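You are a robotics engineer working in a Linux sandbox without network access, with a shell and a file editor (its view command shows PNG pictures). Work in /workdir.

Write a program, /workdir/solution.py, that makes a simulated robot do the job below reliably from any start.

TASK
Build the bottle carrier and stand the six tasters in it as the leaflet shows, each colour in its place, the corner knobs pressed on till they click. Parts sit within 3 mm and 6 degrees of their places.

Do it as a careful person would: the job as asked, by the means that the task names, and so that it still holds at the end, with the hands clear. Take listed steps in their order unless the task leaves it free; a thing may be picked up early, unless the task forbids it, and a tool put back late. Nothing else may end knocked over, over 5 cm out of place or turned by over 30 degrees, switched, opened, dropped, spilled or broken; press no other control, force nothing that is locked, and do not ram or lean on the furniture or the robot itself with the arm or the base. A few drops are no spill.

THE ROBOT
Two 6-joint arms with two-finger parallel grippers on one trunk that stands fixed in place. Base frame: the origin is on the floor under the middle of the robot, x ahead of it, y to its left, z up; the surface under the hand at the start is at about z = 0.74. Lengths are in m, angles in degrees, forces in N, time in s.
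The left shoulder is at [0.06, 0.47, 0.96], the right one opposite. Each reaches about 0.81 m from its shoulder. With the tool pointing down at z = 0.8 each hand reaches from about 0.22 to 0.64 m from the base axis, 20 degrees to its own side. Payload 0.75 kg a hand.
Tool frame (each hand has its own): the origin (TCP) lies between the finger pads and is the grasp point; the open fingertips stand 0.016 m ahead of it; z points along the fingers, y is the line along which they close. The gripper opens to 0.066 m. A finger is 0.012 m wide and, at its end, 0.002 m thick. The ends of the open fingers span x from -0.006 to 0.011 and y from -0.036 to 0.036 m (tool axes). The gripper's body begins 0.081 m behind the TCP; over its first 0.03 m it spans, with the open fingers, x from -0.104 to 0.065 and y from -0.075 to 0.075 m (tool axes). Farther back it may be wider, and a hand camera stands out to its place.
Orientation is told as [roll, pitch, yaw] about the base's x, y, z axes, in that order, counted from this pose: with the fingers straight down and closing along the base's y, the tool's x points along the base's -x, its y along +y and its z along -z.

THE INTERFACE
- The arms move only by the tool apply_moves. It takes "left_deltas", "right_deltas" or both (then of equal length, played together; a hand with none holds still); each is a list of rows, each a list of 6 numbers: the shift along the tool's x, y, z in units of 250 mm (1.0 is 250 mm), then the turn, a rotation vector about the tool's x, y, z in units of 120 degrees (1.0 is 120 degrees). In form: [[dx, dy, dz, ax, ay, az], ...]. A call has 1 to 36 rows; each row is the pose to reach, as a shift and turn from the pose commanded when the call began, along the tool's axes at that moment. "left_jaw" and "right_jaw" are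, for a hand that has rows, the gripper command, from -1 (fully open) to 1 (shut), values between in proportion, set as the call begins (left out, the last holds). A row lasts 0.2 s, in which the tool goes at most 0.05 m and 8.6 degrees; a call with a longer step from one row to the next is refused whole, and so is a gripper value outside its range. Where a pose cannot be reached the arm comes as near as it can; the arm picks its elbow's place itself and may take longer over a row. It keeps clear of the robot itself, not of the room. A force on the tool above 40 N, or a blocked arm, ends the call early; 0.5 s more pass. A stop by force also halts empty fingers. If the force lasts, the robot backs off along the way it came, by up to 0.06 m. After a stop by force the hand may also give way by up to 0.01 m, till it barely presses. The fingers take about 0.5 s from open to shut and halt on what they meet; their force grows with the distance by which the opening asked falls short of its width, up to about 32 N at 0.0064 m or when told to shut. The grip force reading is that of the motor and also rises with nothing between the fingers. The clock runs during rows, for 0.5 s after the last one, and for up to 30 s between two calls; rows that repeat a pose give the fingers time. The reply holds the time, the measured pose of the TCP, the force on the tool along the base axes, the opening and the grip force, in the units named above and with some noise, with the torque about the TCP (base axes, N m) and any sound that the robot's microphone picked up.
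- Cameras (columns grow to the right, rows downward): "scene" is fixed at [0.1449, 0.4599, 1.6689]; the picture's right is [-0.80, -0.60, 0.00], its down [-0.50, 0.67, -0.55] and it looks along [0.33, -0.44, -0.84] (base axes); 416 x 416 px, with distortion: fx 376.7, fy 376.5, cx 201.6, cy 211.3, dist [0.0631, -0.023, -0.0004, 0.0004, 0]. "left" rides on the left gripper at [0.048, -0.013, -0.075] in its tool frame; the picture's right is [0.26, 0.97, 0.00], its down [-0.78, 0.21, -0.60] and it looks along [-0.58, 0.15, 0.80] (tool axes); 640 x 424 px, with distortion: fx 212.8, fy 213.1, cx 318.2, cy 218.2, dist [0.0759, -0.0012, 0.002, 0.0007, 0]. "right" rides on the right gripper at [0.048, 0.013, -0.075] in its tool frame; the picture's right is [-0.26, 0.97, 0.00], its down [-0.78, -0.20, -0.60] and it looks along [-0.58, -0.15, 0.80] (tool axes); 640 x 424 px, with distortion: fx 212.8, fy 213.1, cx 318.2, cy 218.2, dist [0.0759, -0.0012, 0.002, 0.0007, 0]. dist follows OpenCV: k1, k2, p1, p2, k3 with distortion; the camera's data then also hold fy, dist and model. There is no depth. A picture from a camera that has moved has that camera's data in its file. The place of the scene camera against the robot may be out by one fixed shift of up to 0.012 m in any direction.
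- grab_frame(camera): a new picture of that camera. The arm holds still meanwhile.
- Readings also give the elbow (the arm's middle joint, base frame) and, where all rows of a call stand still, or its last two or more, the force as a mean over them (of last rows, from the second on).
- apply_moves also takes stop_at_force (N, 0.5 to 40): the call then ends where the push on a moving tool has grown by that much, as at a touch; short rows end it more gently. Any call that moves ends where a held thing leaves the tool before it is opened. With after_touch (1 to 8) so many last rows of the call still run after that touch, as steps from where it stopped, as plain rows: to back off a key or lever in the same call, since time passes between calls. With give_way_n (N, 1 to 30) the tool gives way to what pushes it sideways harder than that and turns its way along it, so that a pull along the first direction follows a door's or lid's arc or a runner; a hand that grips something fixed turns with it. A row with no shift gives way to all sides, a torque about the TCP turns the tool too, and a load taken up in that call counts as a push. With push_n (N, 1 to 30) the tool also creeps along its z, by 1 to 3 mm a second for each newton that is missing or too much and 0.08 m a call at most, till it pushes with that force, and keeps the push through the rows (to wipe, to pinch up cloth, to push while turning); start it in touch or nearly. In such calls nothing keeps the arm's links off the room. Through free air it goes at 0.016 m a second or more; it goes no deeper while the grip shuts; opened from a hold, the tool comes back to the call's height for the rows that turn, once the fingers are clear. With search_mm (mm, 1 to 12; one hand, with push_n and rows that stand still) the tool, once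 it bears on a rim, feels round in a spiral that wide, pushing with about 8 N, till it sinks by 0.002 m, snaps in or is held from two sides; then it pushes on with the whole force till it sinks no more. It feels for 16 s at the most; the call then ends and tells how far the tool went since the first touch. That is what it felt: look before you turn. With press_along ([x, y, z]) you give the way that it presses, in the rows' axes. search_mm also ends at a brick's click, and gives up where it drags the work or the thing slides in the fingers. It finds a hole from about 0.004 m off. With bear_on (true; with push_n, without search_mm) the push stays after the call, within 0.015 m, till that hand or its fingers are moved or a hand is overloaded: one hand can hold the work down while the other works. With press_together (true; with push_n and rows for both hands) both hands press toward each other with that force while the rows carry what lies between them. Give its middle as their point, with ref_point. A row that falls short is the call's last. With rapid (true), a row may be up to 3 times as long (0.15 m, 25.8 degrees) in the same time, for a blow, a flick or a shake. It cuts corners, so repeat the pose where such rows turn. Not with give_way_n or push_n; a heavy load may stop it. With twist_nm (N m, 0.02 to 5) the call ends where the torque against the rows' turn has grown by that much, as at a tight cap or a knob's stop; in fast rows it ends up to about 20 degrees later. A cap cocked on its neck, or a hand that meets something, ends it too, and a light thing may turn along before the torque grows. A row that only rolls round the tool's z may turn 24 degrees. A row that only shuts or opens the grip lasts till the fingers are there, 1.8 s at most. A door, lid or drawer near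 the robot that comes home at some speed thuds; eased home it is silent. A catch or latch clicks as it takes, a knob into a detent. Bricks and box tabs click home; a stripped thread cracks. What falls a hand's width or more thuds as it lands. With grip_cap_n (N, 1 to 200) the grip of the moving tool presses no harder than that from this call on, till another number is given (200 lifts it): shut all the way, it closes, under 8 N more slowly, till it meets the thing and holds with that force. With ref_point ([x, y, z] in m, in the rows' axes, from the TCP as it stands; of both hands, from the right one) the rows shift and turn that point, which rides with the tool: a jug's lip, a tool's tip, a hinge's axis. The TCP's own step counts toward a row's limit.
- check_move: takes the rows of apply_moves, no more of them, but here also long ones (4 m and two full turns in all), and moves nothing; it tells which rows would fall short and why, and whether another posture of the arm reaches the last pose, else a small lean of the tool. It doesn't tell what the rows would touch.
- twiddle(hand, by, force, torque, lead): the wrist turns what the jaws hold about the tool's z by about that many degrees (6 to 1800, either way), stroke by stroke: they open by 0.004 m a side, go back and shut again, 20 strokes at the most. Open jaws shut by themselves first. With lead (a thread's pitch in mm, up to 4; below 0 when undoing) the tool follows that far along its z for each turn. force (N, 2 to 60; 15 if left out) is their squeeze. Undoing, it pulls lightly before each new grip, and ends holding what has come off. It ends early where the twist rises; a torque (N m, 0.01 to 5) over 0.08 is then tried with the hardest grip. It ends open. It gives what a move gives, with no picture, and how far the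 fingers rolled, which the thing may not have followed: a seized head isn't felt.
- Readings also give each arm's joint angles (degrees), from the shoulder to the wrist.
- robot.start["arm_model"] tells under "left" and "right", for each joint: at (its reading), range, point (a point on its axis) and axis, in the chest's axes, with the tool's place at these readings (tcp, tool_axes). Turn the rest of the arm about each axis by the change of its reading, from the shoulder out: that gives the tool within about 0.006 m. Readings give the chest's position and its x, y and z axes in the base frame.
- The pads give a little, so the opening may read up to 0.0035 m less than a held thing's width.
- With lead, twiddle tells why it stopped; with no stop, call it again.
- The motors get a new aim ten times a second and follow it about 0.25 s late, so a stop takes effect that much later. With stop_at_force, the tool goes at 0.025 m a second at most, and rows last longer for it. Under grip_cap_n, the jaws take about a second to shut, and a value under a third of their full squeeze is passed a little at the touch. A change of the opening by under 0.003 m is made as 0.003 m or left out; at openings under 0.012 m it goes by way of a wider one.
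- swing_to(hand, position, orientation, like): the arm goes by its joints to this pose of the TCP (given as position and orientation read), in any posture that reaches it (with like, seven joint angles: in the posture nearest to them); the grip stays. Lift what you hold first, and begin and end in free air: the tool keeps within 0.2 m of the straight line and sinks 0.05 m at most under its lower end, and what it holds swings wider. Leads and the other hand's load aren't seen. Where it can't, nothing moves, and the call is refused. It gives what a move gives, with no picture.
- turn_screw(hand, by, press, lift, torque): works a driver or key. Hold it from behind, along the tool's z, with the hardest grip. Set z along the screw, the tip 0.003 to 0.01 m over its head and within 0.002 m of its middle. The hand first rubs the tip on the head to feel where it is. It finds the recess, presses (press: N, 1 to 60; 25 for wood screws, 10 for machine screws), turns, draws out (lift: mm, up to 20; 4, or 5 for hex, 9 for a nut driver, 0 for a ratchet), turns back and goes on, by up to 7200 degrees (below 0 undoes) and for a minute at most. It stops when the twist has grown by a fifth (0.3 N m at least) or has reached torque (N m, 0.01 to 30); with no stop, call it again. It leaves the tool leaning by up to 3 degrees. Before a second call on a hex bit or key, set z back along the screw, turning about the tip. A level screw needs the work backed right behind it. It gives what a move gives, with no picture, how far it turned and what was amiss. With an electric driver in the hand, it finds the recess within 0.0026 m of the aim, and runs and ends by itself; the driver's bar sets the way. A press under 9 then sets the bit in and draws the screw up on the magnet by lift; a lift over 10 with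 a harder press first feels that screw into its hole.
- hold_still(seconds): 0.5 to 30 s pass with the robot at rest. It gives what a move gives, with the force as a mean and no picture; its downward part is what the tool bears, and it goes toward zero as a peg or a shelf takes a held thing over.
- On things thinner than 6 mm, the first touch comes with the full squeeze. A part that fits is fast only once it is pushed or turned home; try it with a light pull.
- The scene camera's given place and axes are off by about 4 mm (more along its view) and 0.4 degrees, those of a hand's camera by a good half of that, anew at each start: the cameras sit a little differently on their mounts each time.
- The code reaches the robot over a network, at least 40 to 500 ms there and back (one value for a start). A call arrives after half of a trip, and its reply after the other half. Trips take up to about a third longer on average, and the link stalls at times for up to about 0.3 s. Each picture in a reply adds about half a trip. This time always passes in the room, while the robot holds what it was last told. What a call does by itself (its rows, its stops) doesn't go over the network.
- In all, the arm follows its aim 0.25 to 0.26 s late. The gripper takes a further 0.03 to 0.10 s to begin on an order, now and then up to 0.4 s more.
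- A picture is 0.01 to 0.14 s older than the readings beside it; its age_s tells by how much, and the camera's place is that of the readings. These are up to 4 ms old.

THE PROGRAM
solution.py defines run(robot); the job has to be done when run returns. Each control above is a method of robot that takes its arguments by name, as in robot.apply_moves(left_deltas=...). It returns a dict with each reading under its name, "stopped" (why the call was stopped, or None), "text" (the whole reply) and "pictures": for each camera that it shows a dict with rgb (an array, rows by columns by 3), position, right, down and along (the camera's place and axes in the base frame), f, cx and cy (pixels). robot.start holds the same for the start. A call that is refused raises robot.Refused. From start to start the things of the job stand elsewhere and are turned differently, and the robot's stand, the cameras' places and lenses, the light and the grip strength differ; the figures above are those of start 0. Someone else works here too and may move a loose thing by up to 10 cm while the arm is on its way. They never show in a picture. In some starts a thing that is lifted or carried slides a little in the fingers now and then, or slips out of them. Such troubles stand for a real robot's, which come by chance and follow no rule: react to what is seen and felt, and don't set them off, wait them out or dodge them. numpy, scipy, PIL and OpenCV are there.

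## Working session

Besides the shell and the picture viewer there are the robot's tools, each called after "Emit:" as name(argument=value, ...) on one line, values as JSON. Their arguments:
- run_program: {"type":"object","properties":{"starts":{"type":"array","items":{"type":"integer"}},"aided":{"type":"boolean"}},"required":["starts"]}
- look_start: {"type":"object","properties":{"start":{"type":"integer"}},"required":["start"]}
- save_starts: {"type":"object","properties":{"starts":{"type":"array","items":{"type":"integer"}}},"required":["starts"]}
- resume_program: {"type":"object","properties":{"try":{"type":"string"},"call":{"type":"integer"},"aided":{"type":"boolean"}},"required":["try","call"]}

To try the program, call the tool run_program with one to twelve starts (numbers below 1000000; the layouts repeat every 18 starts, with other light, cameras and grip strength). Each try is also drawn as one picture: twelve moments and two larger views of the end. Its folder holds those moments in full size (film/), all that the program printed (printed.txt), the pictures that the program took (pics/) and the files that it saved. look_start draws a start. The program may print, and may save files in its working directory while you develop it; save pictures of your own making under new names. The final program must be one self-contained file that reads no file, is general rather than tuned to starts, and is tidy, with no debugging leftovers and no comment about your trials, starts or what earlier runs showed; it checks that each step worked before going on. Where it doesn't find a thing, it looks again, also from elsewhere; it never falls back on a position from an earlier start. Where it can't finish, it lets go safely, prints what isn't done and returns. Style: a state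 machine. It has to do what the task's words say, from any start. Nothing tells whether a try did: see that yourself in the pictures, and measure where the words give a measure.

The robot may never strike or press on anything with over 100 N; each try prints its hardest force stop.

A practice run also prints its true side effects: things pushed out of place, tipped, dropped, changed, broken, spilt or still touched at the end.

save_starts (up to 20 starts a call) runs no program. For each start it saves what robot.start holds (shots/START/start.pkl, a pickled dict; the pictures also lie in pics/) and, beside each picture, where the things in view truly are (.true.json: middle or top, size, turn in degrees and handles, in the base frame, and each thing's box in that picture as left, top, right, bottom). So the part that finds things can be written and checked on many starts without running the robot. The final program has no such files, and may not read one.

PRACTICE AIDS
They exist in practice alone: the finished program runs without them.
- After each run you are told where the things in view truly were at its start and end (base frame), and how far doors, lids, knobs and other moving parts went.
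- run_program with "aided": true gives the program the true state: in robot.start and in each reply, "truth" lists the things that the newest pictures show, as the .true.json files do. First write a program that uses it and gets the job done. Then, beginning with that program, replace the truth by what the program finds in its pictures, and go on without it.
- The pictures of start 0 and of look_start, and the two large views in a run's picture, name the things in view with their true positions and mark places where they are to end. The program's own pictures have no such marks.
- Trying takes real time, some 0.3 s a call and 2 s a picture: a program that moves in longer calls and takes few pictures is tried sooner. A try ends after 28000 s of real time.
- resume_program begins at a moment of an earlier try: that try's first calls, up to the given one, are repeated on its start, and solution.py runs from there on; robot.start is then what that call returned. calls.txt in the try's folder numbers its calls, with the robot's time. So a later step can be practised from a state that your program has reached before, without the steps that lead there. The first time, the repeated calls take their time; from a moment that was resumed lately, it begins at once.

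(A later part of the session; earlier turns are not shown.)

```bash
cd /workdir && cat dev/src/50_calibration.py dev/src/60_finding.py dev/src/80_job.py dev/hook.py dev/x_survey.py dev/util.py dev/build.sh; ls dev/src
```

```text
# ---------------------------------------------------------------- calibration

Sighting = namedtuple("Sighting", "arm joints seen weight spot")


def weight_of(information, floor):
    """The matrix that turns an error of a fitted pose into standard deviations."""
    return np.linalg.cholesky(np.linalg.inv(np.linalg.inv(information + np.eye(6)) + np.diag(floor ** 2))).T


class Calibration:
    """Estimates the errors of both arms from the fingers and the base as their cameras see them."""

    def __init__(self, arms):
        self.arms, self.fingers, self.sightings, self.spots = arms, {}, [], []

    def see_fingers(self, shots):
        """Finds the fingers in the mean of some pictures, where they stand out against a blurred room."""
        mean = copy(shots[0])
        mean.light, mean.free = np.mean([shot.light for shot in shots], axis=0), np.ones(mean.rgb.shape[:2], bool)
        edges = FINGER_EDGES + [0, mean.opening / 2, 0]
        shape = Wires(np.vstack([edges, edges * [1, -1, 1]]))
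        found = best_of(fit(shape, mean.tool @ shift(x, y), [mean], spread(5, 0.4), (12, 8, 5, 3, 2, 2))
                        for x, y in product(span(4 * MM, 4 * MM), repeat=2))
        if found.score < 0.6:
            raise Trouble(f"the {mean.arm.side} camera doesn't show its fingers clearly")
        mount = inverse(found.pose) @ mean.pose
        self.fingers[mean.arm] = mount, weight_of(found.information, spread(0.15, 0.05))
        mean.arm.errors[9:] = gap(mean.arm.seat, mount)

    def new_spot(self, pose):
        """From now on the base stands near this pose."""
        self.spots.append([pose[0, 3], pose[1, 3], heading(pose)])

    @property
    def base(self):
        return on_table(*self.spots[-1])

    def see_base(self, shot, found):
        pose = min((found.pose, found.pose @ turn(Z, np.pi)), key=lambda p: np.abs(gap(self.base, p)[5]))
        flip = np.kron(np.eye(2), (inverse(pose) @ found.pose)[:3, :3])
        self.sightings.append(Sighting(shot.arm, shot.joints, inverse(shot.pose) @ pose,
                                       weight_of(flip @ found.information @ flip, spread(0.35, 0.15)),
                                       len(self.spots) - 1))

    def update(self):
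        """Solves for the errors and for where the base stood; drops sightings that don't agree with the rest."""
        start = np.r_[np.ravel([arm.errors for arm in self.arms]), np.ravel(self.spots)]
        scale = np.r_[ERROR_DOUBT, ERROR_DOUBT, np.tile([5 * MM, 5 * MM, DEG], len(self.spots))]
        misses = self.misses(least_squares(self.misses, start, x_scale=scale, loss="soft_l1", f_scale=1.5).x)
        worst = np.linalg.norm(misses[:6 * len(self.sightings)].reshape(-1, 6), axis=1)
        if worst.max() > 12:
            del self.sightings[worst.argmax()]
            self.update()

    def misses(self, values):
        for arm, errors in zip(self.arms, values[:30].reshape(2, 15)):
            arm.errors = errors.copy()
        self.spots = values[30:].reshape(-1, 3).tolist()
        rows = np.zeros((len(self.sightings), 6))
        for arm in self.arms:
            own = [i for i, sighting in enumerate(self.sightings) if sighting.arm is arm]
            if own:
                joints, seen, weight, spot = map(np.array, zip(*(self.sightings[i][1:] for i in own)))
                errors = gap(arm.camera(joints) @ seen, on_table(*np.array(self.spots)[spot].T))
                rows[own] = (weight @ errors[..., None])[..., 0]
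        fingers = [weight @ gap(inverse(mount), inverse(arm.mount)) for arm, (mount, weight) in self.fingers.items()]
        return np.r_[rows.ravel(), np.ravel(fingers), values[:30] / np.tile(ERROR_DOUBT, 2)]


# ---------------------------------------------------------------- finding things

def peaks(merit, size, count):
    """Indices of the highest local maxima."""
    tops = np.argwhere(merit >= ndimage.maximum_filter(merit, size))
    return tops[np.argsort(-merit[tuple(tops.T)])[:count]]


def base_guesses(shots, count=3):
    """Poses at which a patch of the base's colour and size stands out from its surroundings."""
    step = 5 * MM
    grid = table_grid(step, FLOOR)
    colour, seen = share(shots, "base", grid)
    evidence = ((2 * colour - 1) * (seen > 0)).astype(np.float32)
    x, y = np.meshgrid(span(0.145, step), span(0.145, step), indexing="ij")
    yaws = np.arange(0, np.pi, 5 * DEG)
    merit = []
    for yaw in yaws:
        out = np.maximum(np.abs(x * np.cos(yaw) + y * np.sin(yaw)) - BASE.high[0, 0],
                         np.abs(y * np.cos(yaw) - x * np.sin(yaw)) - BASE.high[0, 1])
        merit.append(cv2.filter2D(evidence, -1, (out < 0) - 0.6 * ((out > 0) & (out < 0.025)),
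                                  borderType=cv2.BORDER_CONSTANT))
    return [on_table(*grid[i, j, :2], yaws[k]) for k, i, j in peaks(np.array(merit), (7, 9, 9), count)]


def fit_base_loosely(shot, guesses):
    """The base in one picture of a camera whose pose may be off by some degrees."""
    doubt, fits = spread(20, 5), []
    for guess in guesses:
        for tilt in ((0, 0), (1, 1), (1, -1), (-1, 1), (-1, -1)):
            start = guess @ motion(np.r_[0, 0, 0, np.multiply(tilt, 2.5 * DEG), 0])
            fits.append(fit(BASE, start, [shot], doubt, (12, 8, 6, 4, 3, 2, 2)))
            if fits[-1].score > 0.84 and fits[-1].count > 200:
                return fits[-1]
    return best_of(fits)


# ---------------------------------------------------------------- the job

# Points of the table to look at, as (x, y, yaw of the hand in degrees).
SURVEY = {"left": [(0.35, 0.33, 0), (0.56, 0.33, 0), (0.48, 0.36, -90), (0.50, 0.14, -90), (0.55, 0.10, -10),
                   (0.34, 0.10, -10)],
          "right": [(0.32, -0.27, 0), (0.47, -0.27, 0), (0.62, -0.27, 0), (0.56, -0.37, 90), (0.38, -0.37, 70),
                    (0.47, -0.20, 90), (0.56, -0.08, 100), (0.33, -0.06, 10), (0.40, -0.12, -80)]}
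# Views of the base that exercise the wrist, as (distance, yaw from outward, lean, sway), the last three in degrees.
GAUGING = [(0.20, 0, 0, 0), (0.16, 75, 0, 15), (0.17, 145, 10, 0), (0.14, 20, 30, -15), (0.16, -75, 0, -15),
           (0.14, -130, 10, 10)]


class Job:
    """The state machine: each state is a method that returns the next one."""

    def __init__(self, robot):
        self.left, self.right = self.arms = [Arm(robot, "left"), Arm(robot, "right")]
        self.calibration = Calibration(self.arms)
        self.shots = {}

    def park(self, arm):
        arm.glide(arm.solve(shift(0.24, arm.shoulder[1], 1.04) @ DOWN))

    def look(self, arm, point, away, yaw, lean=0, sway=0):
        """A picture of the point, or None where the arm can't reach such a view."""
        pose = arm.viewpoint(np.asarray(point), away, yaw, lean, sway)
        if pose is None or pose[2, 3] < 0.875:
            return None
        arm.glide(arm.solve(pose))
        return arm.picture()

    def survey(self, arm):
        shots = [self.look(arm, (x, y, TABLE), 0.25, yaw * DEG) for x, y, yaw in SURVEY[arm.side]]
        return [shot for shot in shots if shot]

    def gauge(self, arm, shots):
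        """Calibrates the arm on the base, with some close views and the given pictures."""
        calibration, close = self.calibration, []
        for away, yaw, lean, sway in GAUGING:
            middle = calibration.base[:3, 3] + 0.03 * UP
            outward = np.arctan2(*(middle - arm.shoulder)[1::-1])
            shot = self.look(arm, middle, away, outward + yaw * DEG, lean * DEG, sway * DEG)
            if shot:
                close.append(shot)
                found = fit_base_loosely(shot, [calibration.base] + base_guesses([shot], 1))
                if found.score > 0.75 and found.count > 150:
                    calibration.see_base(shot, found)
                    calibration.update()
        calibration.sightings = [sighting for sighting in calibration.sightings if sighting.arm is not arm]
        for shot in close + shots:
            found = fit(BASE, calibration.base, [shot], spread(4, 1), (5, 3, 2, 2))
            if found.score > 0.75 and found.count > 150:
                calibration.see_base(shot, found)
        calibration.update()
        return close

    def start(self):
        for arm in self.arms:
            arm.swing(arm.solve(shift(0.24, arm.shoulder[1], 1.04) @ DOWN))
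        for arm in self.arms:
            shots = self.survey(arm)
            self.calibration.see_fingers(shots)
            if not self.calibration.spots:
                self.calibration.new_spot(base_guesses(shots)[0])
            self.shots[arm] = shots + self.gauge(arm, shots)
            self.park(arm)


import pickle, time, traceback
np.set_printoptions(precision=2, suppress=True, linewidth=200)
LOG = {'shots': [], 'marks': []}
U = np.array([1e3]*3+[57.296]*3)
_picture = Arm.picture
def picture(self):
    s = _picture(self); s.number = len(LOG['shots'])
    LOG['shots'].append((self.side, s.joints, s.opening, self.errors.copy(), self.reply['t']))
    return s
Arm.picture = picture
def dump(job=None):
    if job is not None:
        LOG['errors'] = {a.side: a.errors for a in job.arms}; LOG['spots'] = job.calibration.spots
    pickle.dump(LOG, open('log.pkl', 'wb'))
def run(robot):
    job=Job(robot)
    try: job.start()
    except Exception: print(traceback.format_exc()[-600:])
    C=job.calibration; m=C.misses(np.r_[np.ravel([a.errors for a in C.arms]),np.ravel(C.spots)])
    print([sum(s.arm is a for s in C.sightings) for a in job.arms],np.linalg.norm(m[:6*len(C.sightings)].reshape(-1,6),axis=1).max().round(1),np.array(C.spots)*[1e3,1e3,57.3])
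    dump(job)
import sys,pickle,glob,json,time; sys.path.insert(0,'/workdir/dev')
from lib import *; from plot import *
np.set_printoptions(precision=2,suppress=True,linewidth=200)
U=np.array([1e3]*3+[57.296]*3)
class Fake:
    def __init__(s,r): s.start=r
    def grab_frame(s,camera): return {'pictures':{camera:s.pic}}
def arms(st=0):
    f=Fake(pickle.load(open(f'/workdir/shots/{st}/start.pkl','rb'))); return {h:Arm(f,h) for h in('left','right')}
def shot(arm,r,pic):
    arm.note(r); arm.robot.pic=pic; return arm.picture()
def view(s,items=(),z=1,flip=True,gam=.8,mask=False,others=(),crop=None):
    im=np.ascontiguousarray(s.rgb[...,::-1]); im=(255*(im/255.)**gam).astype(np.uint8)
    if mask: im[~s.free]=im[~s.free]//2+np.array([0,0,90],np.uint8)
    im=cv2.resize(im,None,fx=z,fy=z,interpolation=cv2.INTER_CUBIC); P=[]
    for k,(shape,pose) in enumerate(items):
        px=s.contour(shape,pose,[o for o in others if o[1] is not pose])[1]; P.append(px)
        for p in px: cv2.circle(im,tuple(np.round(((p+.5)*z-.5)*16).astype(int)),12,[(255,0,0),(255,0,255),(0,160,0),(255,200,0)][k%4],-1,cv2.LINE_AA,4)
    if crop is not None:
        P=np.vstack(P); c=(P.min(0)+P.max(0))/2*z if len(P) else (320*z,212*z); im=cv2.getRectSubPix(im,crop,tuple(map(float,c)))
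    return np.ascontiguousarray(im[::-1,::-1]) if flip else im
def save(ims,n=2): cv2.imwrite('/workdir/v/a.png',grid(ims,n))
CAL0={'left':np.r_[np.radians([-0.64,0.17,-0.11,2.21,0.64,-2.31]),np.array([-.76,-1.06,-.45,-1.17,-1.05,-3.96])/1e3,0,0,0],'right':np.r_[np.radians([.29,.11,-.25,-.68,-1.47,.84]),np.array([-5.2,-.3,-1.4,0,.4,2.1])/1e3,0,0,0]}
def classes(s):
    im=np.zeros(s.rgb.shape,np.uint8)+40
    for n,c in dict(table=(200,200,200),dark=(255,0,0),base=(0,110,220),red=(0,0,255),yellow=(0,255,255),green=(0,200,0)).items(): im[s.colours[n]]=c
    im[~s.free]=0
    return np.ascontiguousarray(im[::-1,::-1])
def rundir(n,st=None):
    ds=sorted(glob.glob('/workdir/runs/*'))
    if n in(None,'-'): n=int(ds[-1].split('/')[-1][:3])
    return [d for d in ds if int(d.split('/')[-1][:3])==int(n) and (st is None or d.endswith(f'start{st}'))][0]
class Run:
    def __init__(s,n=None,st=None,final=True):
        s.d=rundir(n,st); s.log=pickle.load(open(s.d+'/log.pkl','rb')); s.arms=arms(0); s.final=final
        s.files=[f for f in sorted(glob.glob(s.d+'/pics/*.png'),key=lambda f:int(f.split('/')[-1].split('_')[0])) if '/000_' not in f and 'scene' not in f][-len(s.log['shots']):]
        for h,e in s.log.get('errors',{}).items(): s.arms[h].errors=e
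    def __len__(s): return len(s.log['shots'])
    def __getitem__(s,i):
        h,q,w,e,t=s.log['shots'][i]; f=s.files[i]; p=json.load(open(f[:-3]+'json')); p['rgb']=np.ascontiguousarray(cv2.imread(f)[...,::-1]); a=s.arms[h]
        if not s.final: a=copy(a); a.errors=e
        a.opening=w; sh=Shot(a,p,q); sh.number=i; return sh
    def of(s,h): return [s[i] for i in range(len(s)) if s.log['shots'][i][0]==h]
def truth(st):
    o={}
    for f in glob.glob(f'/workdir/shots/{st%18}/pics/*.true.json'):
        for t in json.load(open(f))['things']: o[(t['name'],tuple(t['centre']))]=t
    return list(o.values())
#!/bin/sh
# usage: build.sh [extra files appended]; always refreshes dev/lib.py (the plain program)
cd /workdir; cat dev/src/*.py > dev/lib.py; cat dev/lib.py "$@" > solution.py
10_geometry.py
20_shapes.py
30_vision.py
40_arm.py
50_calibration.py
60_finding.py
80_job.py
```

Emit:
run_program(starts=[0,1,2,3,4,6,7,8,9], aided=true)

```text
start 0: the program ran to its end; ended at 149 s after 59 calls; force stops 0; side effects: none; picture: runs/016_start0/film.png
truly, at the start (base frame, m): carrier base middle [0.419, 0.043, 0.782], turned 22.0 degrees; side slat middle [0.332, 0.337, 0.765], turned -90.0 degrees; side slat middle [0.368, 0.337, 0.765], turned -90.0 degrees; side slat middle [0.404, 0.337, 0.765], turned -90.0 degrees; side slat middle [0.44, 0.337, 0.765], turned -90.0 degrees; long divider middle [0.476, 0.337, 0.772], turned -90.0 degrees; short divider middle [0.512, 0.336, 0.772], turned -90.0 degrees; short divider middle [0.548, 0.336, 0.772], turned -90.0 degrees; end board middle [0.584, 0.336, 0.78], turned -90.0 degrees; end board middle [0.62, 0.336, 0.78], turned -90.0 degrees; berry taster bottle middle [0.625, -0.239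, 0.788], turned 167.0 degrees; ginger taster bottle middle [0.465, -0.302, 0.798], turned 130.0 degrees; lime taster bottle middle [0.544, -0.379, 0.798], turned 40.0 degrees; lime taster bottle middle [0.425, -0.23, 0.798], turned -108.0 degrees; ginger taster bottle middle [0.621, -0.387, 0.788], turned -149.0 degrees; berry taster bottle middle [0.286, -0.166, 0.788], turned 64.0 degrees
truly, at the end (base frame, m): carrier base middle [0.419, 0.043, 0.782], turned 22.0 degrees; side slat middle [0.332, 0.337, 0.765], turned -90.0 degrees; side slat middle [0.368, 0.337, 0.765], turned -90.0 degrees; side slat middle [0.404, 0.337, 0.765], turned -90.0 degrees; side slat middle [0.44, 0.337, 0.765], turned -90.0 degrees; long divider middle [0.476, 0.337, 0.772], turned -90.0 degrees; short divider middle [0.512, 0.336, 0.772], turned -90.0 degrees; short divider middle [0.548, 0.336, 0.772], turned -90.0 degrees; end board middle [0.584, 0.336, 0.78], turned -90.0 degrees; end board middle [0.62, 0.336, 0.78], turned -90.0 degrees; berry taster bottle middle [0.625, -0.239, 0.788], turned 167.0 degrees; ginger taster bottle middle [0.465, -0.302, 0.798], turned 130.0 degrees; lime taster bottle middle [0.544, -0.379, 0.798], turned 40.0 degrees; lime taster bottle middle [0.425, -0.23, 0.798], turned -108.0 degrees; ginger taster bottle middle [0.621, -0.387, 0.788], turned -149.0 degrees; berry taster bottle middle [0.286, -0.166, 0.788], turned 64.0 degrees
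[11, 12] 2.2 [[421.16  45.72  22.36]]

start 1: the program ran to its end; ended at 157 s after 59 calls; force stops 0; side effects: none; picture: runs/016_start1/film.png
truly, at the start (base frame, m): carrier base middle [0.396, 0.096, 0.782], turned 20.0 degrees; side slat middle [0.313, 0.336, 0.765], turned -78.0 degrees; side slat middle [0.348, 0.343, 0.765], turned -78.0 degrees; side slat middle [0.383, 0.351, 0.765], turned -78.0 degrees; side slat middle [0.419, 0.358, 0.765], turned -78.0 degrees; long divider middle [0.454, 0.365, 0.772], turned -78.0 degrees; short divider middle [0.489, 0.373, 0.772], turned -78.0 degrees; short divider middle [0.524, 0.38, 0.772], turned -78.0 degrees; end board middle [0.56, 0.387, 0.78], turned -78.0 degrees; end board middle [0.595, 0.395, 0.78], turned -78.0 degrees; berry taster bottle middle [0.497, -0.108, 0.798], turned 0.0 degrees; ginger taster bottle middle [0.308, -0.264, 0.788], turned -125.0 degrees; lime taster bottle middle [0.568, -0.29, 0.798], turned 174.0 degrees; lime taster bottle middle [0.423, -0.142, 0.798], turned -147.0 degrees; ginger taster bottle middle [0.66, -0.122, 0.762], turned 90.0 degrees; berry taster bottle middle [0.29, -0.091, 0.788], turned -156.0 degrees
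truly, at the end (base frame, m): carrier base middle [0.396, 0.096, 0.782], turned 20.0 degrees; side slat middle [0.313, 0.336, 0.765], turned -78.0 degrees; side slat middle [0.348, 0.343, 0.765], turned -78.0 degrees; side slat middle [0.383, 0.351, 0.765], turned -78.0 degrees; side slat middle [0.419, 0.358, 0.765], turned -78.0 degrees; long divider middle [0.454, 0.365, 0.772], turned -78.0 degrees; short divider middle [0.489, 0.373, 0.772], turned -78.0 degrees; short divider middle [0.524, 0.38, 0.772], turned -78.0 degrees; end board middle [0.56, 0.387, 0.78], turned -78.0 degrees; end board middle [0.595, 0.395, 0.78], turned -78.0 degrees; berry taster bottle middle [0.497, -0.108, 0.798], turned 0.0 degrees; ginger taster bottle middle [0.308, -0.264, 0.788], turned -125.0 degrees; lime taster bottle middle [0.568, -0.29, 0.798], turned 174.0 degrees; lime taster bottle middle [0.423, -0.142, 0.798], turned -147.0 degrees; ginger taster bottle middle [0.66, -0.122, 0.762], turned 90.0 degrees; berry taster bottle middle [0.29, -0.091, 0.788], turned -156.0 degrees
[11, 11] 3.8 [[397.8   91.48  18.95]]

start 2: the program ran to its end; ended at 129 s after 58 calls; force stops 0; side effects: none; picture: runs/016_start2/film.png
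truly, at the start (base frame, m): carrier base middle [0.48, 0.04, 0.782], turned 159.0 degrees; side slat middle [0.3, 0.293, 0.765], turned -90.0 degrees; side slat middle [0.336, 0.293, 0.765], turned -90.0 degrees; side slat middle [0.372, 0.293, 0.765], turned -90.0 degrees; side slat middle [0.408, 0.293, 0.765], turned -90.0 degrees; long divider middle [0.444, 0.293, 0.772], turned -90.0 degrees; short divider middle [0.48, 0.293, 0.772], turned -90.0 degrees; short divider middle [0.516, 0.293, 0.772], turned -90.0 degrees; end board middle [0.552, 0.293, 0.78], turned -90.0 degrees; end board middle [0.588, 0.293, 0.78], turned -90.0 degrees; berry taster bottle middle [0.363, -0.409, 0.798], turned -154.0 degrees; ginger taster bottle middle [0.621, -0.429, 0.788], turned -2.0 degrees; lime taster bottle middle [0.441, -0.277, 0.798], turned 67.0 degrees; ginger taster bottle middle [0.606, -0.222, 0.788], turned -112.0 degrees; berry taster bottle middle [0.285, -0.421, 0.788], turned 76.0 degrees; corner knob middle [0.3, -0.212, 0.748], turned 25.0 degrees
truly, at the end (base frame, m): carrier base middle [0.48, 0.04, 0.782], turned 159.0 degrees; side slat middle [0.3, 0.293, 0.765], turned -90.0 degrees; side slat middle [0.336, 0.293, 0.765], turned -90.0 degrees; side slat middle [0.372, 0.293, 0.765], turned -90.0 degrees; side slat middle [0.408, 0.293, 0.765], turned -90.0 degrees; long divider middle [0.444, 0.293, 0.772], turned -90.0 degrees; short divider middle [0.48, 0.293, 0.772], turned -90.0 degrees; short divider middle [0.516, 0.293, 0.772], turned -90.0 degrees; end board middle [0.552, 0.293, 0.78], turned -90.0 degrees; end board middle [0.588, 0.293, 0.78], turned -90.0 degrees; berry taster bottle middle [0.363, -0.409, 0.798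], turned -154.0 degrees; ginger taster bottle middle [0.621, -0.429, 0.788], turned -2.0 degrees; lime taster bottle middle [0.506, -0.387, 0.798], turned -80.0 degrees; lime taster bottle middle [0.441, -0.277, 0.798], turned 67.0 degrees; ginger taster bottle middle [0.606, -0.222, 0.788], turned -112.0 degrees; berry taster bottle middle [0.285, -0.421, 0.788], turned 76.0 degrees
[11, 13] 4.9 [[479.05  44.8  159.85]]

start 3: the program ran to its end; ended at 129 s after 59 calls; force stops 0; side effects: none; picture: runs/016_start3/film.png
truly, at the start (base frame, m): carrier base middle [0.478, 0.111, 0.782], turned 82.0 degrees; side slat middle [0.297, 0.428, 0.765], turned -90.0 degrees; side slat middle [0.333, 0.428, 0.765], turned -90.0 degrees; side slat middle [0.369, 0.428, 0.765], turned -90.0 degrees; side slat middle [0.405, 0.428, 0.765], turned -90.0 degrees; long divider middle [0.441, 0.428, 0.772], turned -90.0 degrees; short divider middle [0.477, 0.428, 0.772], turned -90.0 degrees; short divider middle [0.513, 0.429, 0.772], turned -90.0 degrees; end board middle [0.549, 0.429, 0.78], turned -90.0 degrees; end board middle [0.585, 0.429, 0.78], turned -90.0 degrees; berry taster bottle middle [0.623, -0.148, 0.788], turned 156.0 degrees; ginger taster bottle middle [0.308, -0.071, 0.788], turned -98.0 degrees; lime taster bottle middle [0.417, -0.075, 0.798], turned -34.0 degrees; lime taster bottle middle [0.557, 0.031, 0.762], turned -180.0 degrees; ginger taster bottle middle [0.543, -0.243, 0.798], turned 0.0 degrees; berry taster bottle middle [0.465, -0.239, 0.798], turned 103.0 degrees
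truly, at the end (base frame, m): carrier base middle [0.478, 0.111, 0.782], turned 82.0 degrees; side slat middle [0.297, 0.428, 0.765], turned -90.0 degrees; side slat middle [0.333, 0.428, 0.765], turned -90.0 degrees; side slat middle [0.369, 0.428, 0.765], turned -90.0 degrees; side slat middle [0.405, 0.428, 0.765], turned -90.0 degrees; long divider middle [0.441, 0.428, 0.772], turned -90.0 degrees; short divider middle [0.477, 0.428, 0.772], turned -90.0 degrees; short divider middle [0.513, 0.429, 0.772], turned -90.0 degrees; end board middle [0.549, 0.429, 0.78], turned -90.0 degrees; end board middle [0.585, 0.429, 0.78], turned -90.0 degrees; berry taster bottle middle [0.623, -0.148, 0.788], turned 156.0 degrees; ginger taster bottle middle [0.308, -0.071, 0.788], turned -98.0 degrees; lime taster bottle middle [0.417, -0.075, 0.798], turned -34.0 degrees; lime taster bottle middle [0.557, 0.031, 0.762], turned -180.0 degrees; ginger taster bottle middle [0.543, -0.243, 0.798], turned 0.0 degrees; berry taster bottle middle [0.465, -0.239, 0.798], turned 103.0 degrees
[12, 12] 2.6 [[480.36 112.02  81.79]]

start 4: the program ran to its end; ended at 151 s after 59 calls; force stops 0; side effects: none; picture: runs/016_start4/film.png
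truly, at the start (base frame, m): carrier base middle [0.425, 0.033, 0.782], turned 38.0 degrees; side slat middle [0.3, 0.315, 0.765], turned -90.0 degrees; side slat middle [0.336, 0.315, 0.765], turned -90.0 degrees; side slat middle [0.372, 0.315, 0.765], turned -90.0 degrees; side slat middle [0.408, 0.315, 0.765], turned -90.0 degrees; long divider middle [0.444, 0.315, 0.772], turned -90.0 degrees; short divider middle [0.48, 0.315, 0.772], turned -90.0 degrees; short divider middle [0.516, 0.315, 0.772], turned -90.0 degrees; end board middle [0.552, 0.315, 0.78], turned -90.0 degrees; end board middle [0.588, 0.315, 0.78], turned -90.0 degrees; berry taster bottle middle [0.659, -0.166, 0.762], turned -98.0 degrees; ginger taster bottle middle [0.419, -0.36, 0.798], turned -27.0 degrees; lime taster bottle middle [0.615, -0.394, 0.788], turned -80.0 degrees; lime taster bottle middle [0.382, -0.24, 0.798], turned -11.0 degrees; ginger taster bottle middle [0.512, -0.147, 0.798], turned -138.0 degrees; berry taster bottle middle [0.615, -0.256, 0.788], turned -110.0 degrees
truly, at the end (base frame, m): carrier base middle [0.425, 0.033, 0.782], turned 38.0 degrees; side slat middle [0.3, 0.315, 0.765], turned -90.0 degrees; side slat middle [0.336, 0.315, 0.765], turned -90.0 degrees; side slat middle [0.372, 0.315, 0.765], turned -90.0 degrees; side slat middle [0.408, 0.315, 0.765], turned -90.0 degrees; long divider middle [0.444, 0.315, 0.772], turned -90.0 degrees; short divider middle [0.48, 0.315, 0.772], turned -90.0 degrees; short divider middle [0.516, 0.315, 0.772], turned -90.0 degrees; end board middle [0.552, 0.315, 0.78], turned -90.0 degrees; end board middle [0.588, 0.315, 0.78], turned -90.0 degrees; berry taster bottle middle [0.659, -0.166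, 0.762], turned -98.0 degrees; ginger taster bottle middle [0.419, -0.36, 0.798], turned -27.0 degrees; lime taster bottle middle [0.615, -0.394, 0.788], turned -80.0 degrees; lime taster bottle middle [0.382, -0.24, 0.798], turned -11.0 degrees; ginger taster bottle middle [0.512, -0.147, 0.798], turned -138.0 degrees; berry taster bottle middle [0.615, -0.256, 0.788], turned -110.0 degrees
[10, 13] 5.0 [[424.32  34.35  37.91]]

start 6: the program ran to its end; ended at 139 s after 58 calls; force stops 0; side effects: none; picture: runs/016_start6/film.png
truly, at the start (base frame, m): carrier base middle [0.473, 0.071, 0.782], turned 55.0 degrees; side slat middle [0.308, 0.323, 0.765], turned -81.0 degrees; side slat middle [0.344, 0.329, 0.765], turned -81.0 degrees; side slat middle [0.379, 0.335, 0.765], turned -81.0 degrees; side slat middle [0.415, 0.34, 0.765], turned -81.0 degrees; long divider middle [0.45, 0.346, 0.772], turned -81.0 degrees; short divider middle [0.486, 0.352, 0.772], turned -81.0 degrees; short divider middle [0.521, 0.357, 0.772], turned -81.0 degrees; end board middle [0.557, 0.363, 0.78], turned -81.0 degrees; end board middle [0.593, 0.369, 0.78], turned -81.0 degrees; berry taster bottle middle [0.579, -0.24, 0.798], turned -154.0 degrees; ginger taster bottle middle [0.41, -0.283, 0.798], turned -90.0 degrees; lime taster bottle middle [0.51, -0.31, 0.798], turned -168.0 degrees; lime taster bottle middle [0.305, -0.102, 0.788], turned -56.0 degrees; ginger taster bottle middle [0.397, -0.216, 0.798], turned 40.0 degrees; berry taster bottle middle [0.463, -0.215, 0.798], turned 0.0 degrees
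truly, at the end (base frame, m): carrier base middle [0.473, 0.071, 0.782], turned 55.0 degrees; side slat middle [0.308, 0.323, 0.765], turned -81.0 degrees; side slat middle [0.344, 0.329, 0.765], turned -81.0 degrees; side slat middle [0.379, 0.335, 0.765], turned -81.0 degrees; side slat middle [0.415, 0.34, 0.765], turned -81.0 degrees; long divider middle [0.45, 0.346, 0.772], turned -81.0 degrees; short divider middle [0.486, 0.352, 0.772], turned -81.0 degrees; short divider middle [0.521, 0.357, 0.772], turned -81.0 degrees; end board middle [0.557, 0.363, 0.78], turned -81.0 degrees; end board middle [0.593, 0.369, 0.78], turned -81.0 degrees; berry taster bottle middle [0.579, -0.24, 0.798], turned -154.0 degrees; ginger taster bottle middle [0.41, -0.283, 0.798], turned -90.0 degrees; lime taster bottle middle [0.51, -0.31, 0.798], turned -168.0 degrees; lime taster bottle middle [0.305, -0.102, 0.788], turned -56.0 degrees; ginger taster bottle middle [0.397, -0.216, 0.798], turned 40.0 degrees; berry taster bottle middle [0.463, -0.215, 0.798], turned 0.0 degrees
[11, 8] 3.5 [[470.74  75.14  54.63]]

start 7: the program ran to its end; ended at 146 s after 58 calls; force stops 0; side effects: none; picture: runs/016_start7/film.png
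truly, at the start (base frame, m): carrier base middle [0.532, -0.024, 0.782], turned 80.0 degrees; side slat middle [0.35, 0.219, 0.765], turned -93.0 degrees; side slat middle [0.386, 0.217, 0.765], turned -93.0 degrees; side slat middle [0.422, 0.215, 0.765], turned -93.0 degrees; side slat middle [0.458, 0.213, 0.765], turned -93.0 degrees; long divider middle [0.494, 0.211, 0.772], turned -93.0 degrees; short divider middle [0.53, 0.209, 0.772], turned -93.0 degrees; short divider middle [0.566, 0.207, 0.772], turned -93.0 degrees; end board middle [0.602, 0.205, 0.78], turned -93.0 degrees; end board middle [0.638, 0.203, 0.78], turned -93.0 degrees; berry taster bottle middle [0.35, -0.221, 0.788], turned -33.0 degrees; ginger taster bottle middle [0.402, -0.375, 0.798], turned 25.0 degrees; lime taster bottle middle [0.672, -0.267, 0.788], turned -69.0 degrees; lime taster bottle middle [0.433, -0.264, 0.798], turned -92.0 degrees; ginger taster bottle middle [0.52, -0.389, 0.798], turned -67.0 degrees; berry taster bottle middle [0.532, -0.277, 0.798], turned 126.0 degrees
truly, at the end (base frame, m): carrier base middle [0.532, -0.024, 0.782], turned 80.0 degrees; side slat middle [0.35, 0.219, 0.765], turned -93.0 degrees; side slat middle [0.422, 0.215, 0.765], turned -93.0 degrees; side slat middle [0.458, 0.213, 0.765], turned -93.0 degrees; long divider middle [0.494, 0.211, 0.772], turned -93.0 degrees; short divider middle [0.53, 0.209, 0.772], turned -93.0 degrees; short divider middle [0.566, 0.207, 0.772], turned -93.0 degrees; end board middle [0.602, 0.205, 0.78], turned -93.0 degrees; end board middle [0.638, 0.203, 0.78], turned -93.0 degrees; berry taster bottle middle [0.35, -0.221, 0.788], turned -33.0 degrees; ginger taster bottle middle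 [0.402, -0.375, 0.798], turned 25.0 degrees; lime taster bottle middle [0.672, -0.267, 0.788], turned -69.0 degrees; lime taster bottle middle [0.433, -0.264, 0.798], turned -92.0 degrees; ginger taster bottle middle [0.52, -0.389, 0.798], turned -67.0 degrees; berry taster bottle middle [0.532, -0.277, 0.798], turned 126.0 degrees; corner knob middle [0.68, -0.345, 0.748], turned 33.0 degrees
[10, 13] 5.6 [[529.22 -25.86  79.51]]

start 8: the program ran to its end; ended at 127 s after 59 calls; force stops 0; side effects: none; picture: runs/016_start8/film.png
truly, at the start (base frame, m): carrier base middle [0.405, 0.046, 0.782], turned 11.0 degrees; side slat middle [0.314, 0.311, 0.765], turned -96.0 degrees; side slat middle [0.35, 0.307, 0.765], turned -96.0 degrees; side slat middle [0.385, 0.304, 0.765], turned -96.0 degrees; side slat middle [0.421, 0.3, 0.765], turned -96.0 degrees; long divider middle [0.457, 0.297, 0.772], turned -96.0 degrees; short divider middle [0.493, 0.293, 0.772], turned -96.0 degrees; short divider middle [0.529, 0.29, 0.772], turned -96.0 degrees; end board middle [0.565, 0.286, 0.78], turned -96.0 degrees; end board middle [0.6, 0.283, 0.78], turned -96.0 degrees; berry taster bottle middle [0.485, -0.314, 0.798], turned -52.0 degrees; ginger taster bottle middle [0.693, -0.327, 0.762], turned -94.0 degrees; lime taster bottle middle [0.424, -0.054, 0.765], turned -8.0 degrees; lime taster bottle middle [0.586, -0.249, 0.798], turned 156.0 degrees; ginger taster bottle middle [0.337, -0.302, 0.788], turned -154.0 degrees; berry taster bottle middle [0.454, -0.193, 0.798], turned -122.0 degrees
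truly, at the end (base frame, m): carrier base middle [0.405, 0.046, 0.782], turned 11.0 degrees; side slat middle [0.314, 0.311, 0.765], turned -96.0 degrees; side slat middle [0.35, 0.307, 0.765], turned -96.0 degrees; side slat middle [0.385, 0.304, 0.765], turned -96.0 degrees; side slat middle [0.421, 0.3, 0.765], turned -96.0 degrees; long divider middle [0.457, 0.297, 0.772], turned -96.0 degrees; short divider middle [0.493, 0.293, 0.772], turned -96.0 degrees; short divider middle [0.529, 0.29, 0.772], turned -96.0 degrees; end board middle [0.565, 0.286, 0.78], turned -96.0 degrees; end board middle [0.6, 0.283, 0.78], turned -96.0 degrees; berry taster bottle middle [0.485, -0.314, 0.798], turned -52.0 degrees; ginger taster bottle middle [0.693, -0.327, 0.762], turned -94.0 degrees; lime taster bottle middle [0.424, -0.054, 0.765], turned -8.0 degrees; lime taster bottle middle [0.586, -0.249, 0.798], turned 156.0 degrees; ginger taster bottle middle [0.337, -0.302, 0.788], turned -154.0 degrees; berry taster bottle middle [0.454, -0.193, 0.798], turned -122.0 degrees
[11, 11] 4.0 [[401.18  45.36  10.58]]

start 9: the program ran to its end; ended at 136 s after 55 calls; force stops 0; side effects: none; picture: runs/016_start9/film.png
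truly, at the start (base frame, m): carrier base middle [0.504, 0.204, 0.782], turned 66.0 degrees; side slat middle [0.361, 0.469, 0.765], turned -94.0 degrees; side slat middle [0.396, 0.466, 0.765], turned -94.0 degrees; side slat middle [0.432, 0.463, 0.765], turned -94.0 degrees; side slat middle [0.468, 0.461, 0.765], turned -94.0 degrees; long divider middle [0.504, 0.458, 0.772], turned -94.0 degrees; short divider middle [0.54, 0.455, 0.772], turned -94.0 degrees; short divider middle [0.576, 0.453, 0.772], turned -94.0 degrees; end board middle [0.612, 0.45, 0.78], turned -94.0 degrees; end board middle [0.648, 0.447, 0.78], turned -94.0 degrees; berry taster bottle middle [0.584, -0.104, 0.798], turned 82.0 degrees; ginger taster bottle middle [0.308, -0.186, 0.762], turned 93.0 degrees; lime taster bottle middle [0.58, -0.204, 0.798], turned 63.0 degrees; lime taster bottle middle [0.51, -0.226, 0.798], turned 78.0 degrees; ginger taster bottle middle [0.66, -0.099, 0.788], turned 179.0 degrees; berry taster bottle middle [0.606, -0.015, 0.798], turned -24.0 degrees
truly, at the end (base frame, m): carrier base middle [0.504, 0.204, 0.782], turned 66.0 degrees; side slat middle [0.361, 0.469, 0.765], turned -94.0 degrees; side slat middle [0.396, 0.466, 0.765], turned -94.0 degrees; side slat middle [0.432, 0.463, 0.765], turned -94.0 degrees; side slat middle [0.468, 0.461, 0.765], turned -94.0 degrees; long divider middle [0.504, 0.458, 0.772], turned -94.0 degrees; short divider middle [0.54, 0.455, 0.772], turned -94.0 degrees; short divider middle [0.576, 0.453, 0.772], turned -94.0 degrees; end board middle [0.612, 0.45, 0.78], turned -94.0 degrees; end board middle [0.648, 0.447, 0.78], turned -94.0 degrees; berry taster bottle middle [0.584, -0.104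, 0.798], turned 82.0 degrees; ginger taster bottle middle [0.308, -0.186, 0.762], turned 93.0 degrees; lime taster bottle middle [0.58, -0.204, 0.798], turned 63.0 degrees; lime taster bottle middle [0.51, -0.226, 0.798], turned 78.0 degrees; ginger taster bottle middle [0.66, -0.099, 0.788], turned 179.0 degrees; berry taster bottle middle [0.606, -0.015, 0.798], turned -24.0 degrees
[12, 8] 2.6 [[501.44 208.4   66.68]]
```

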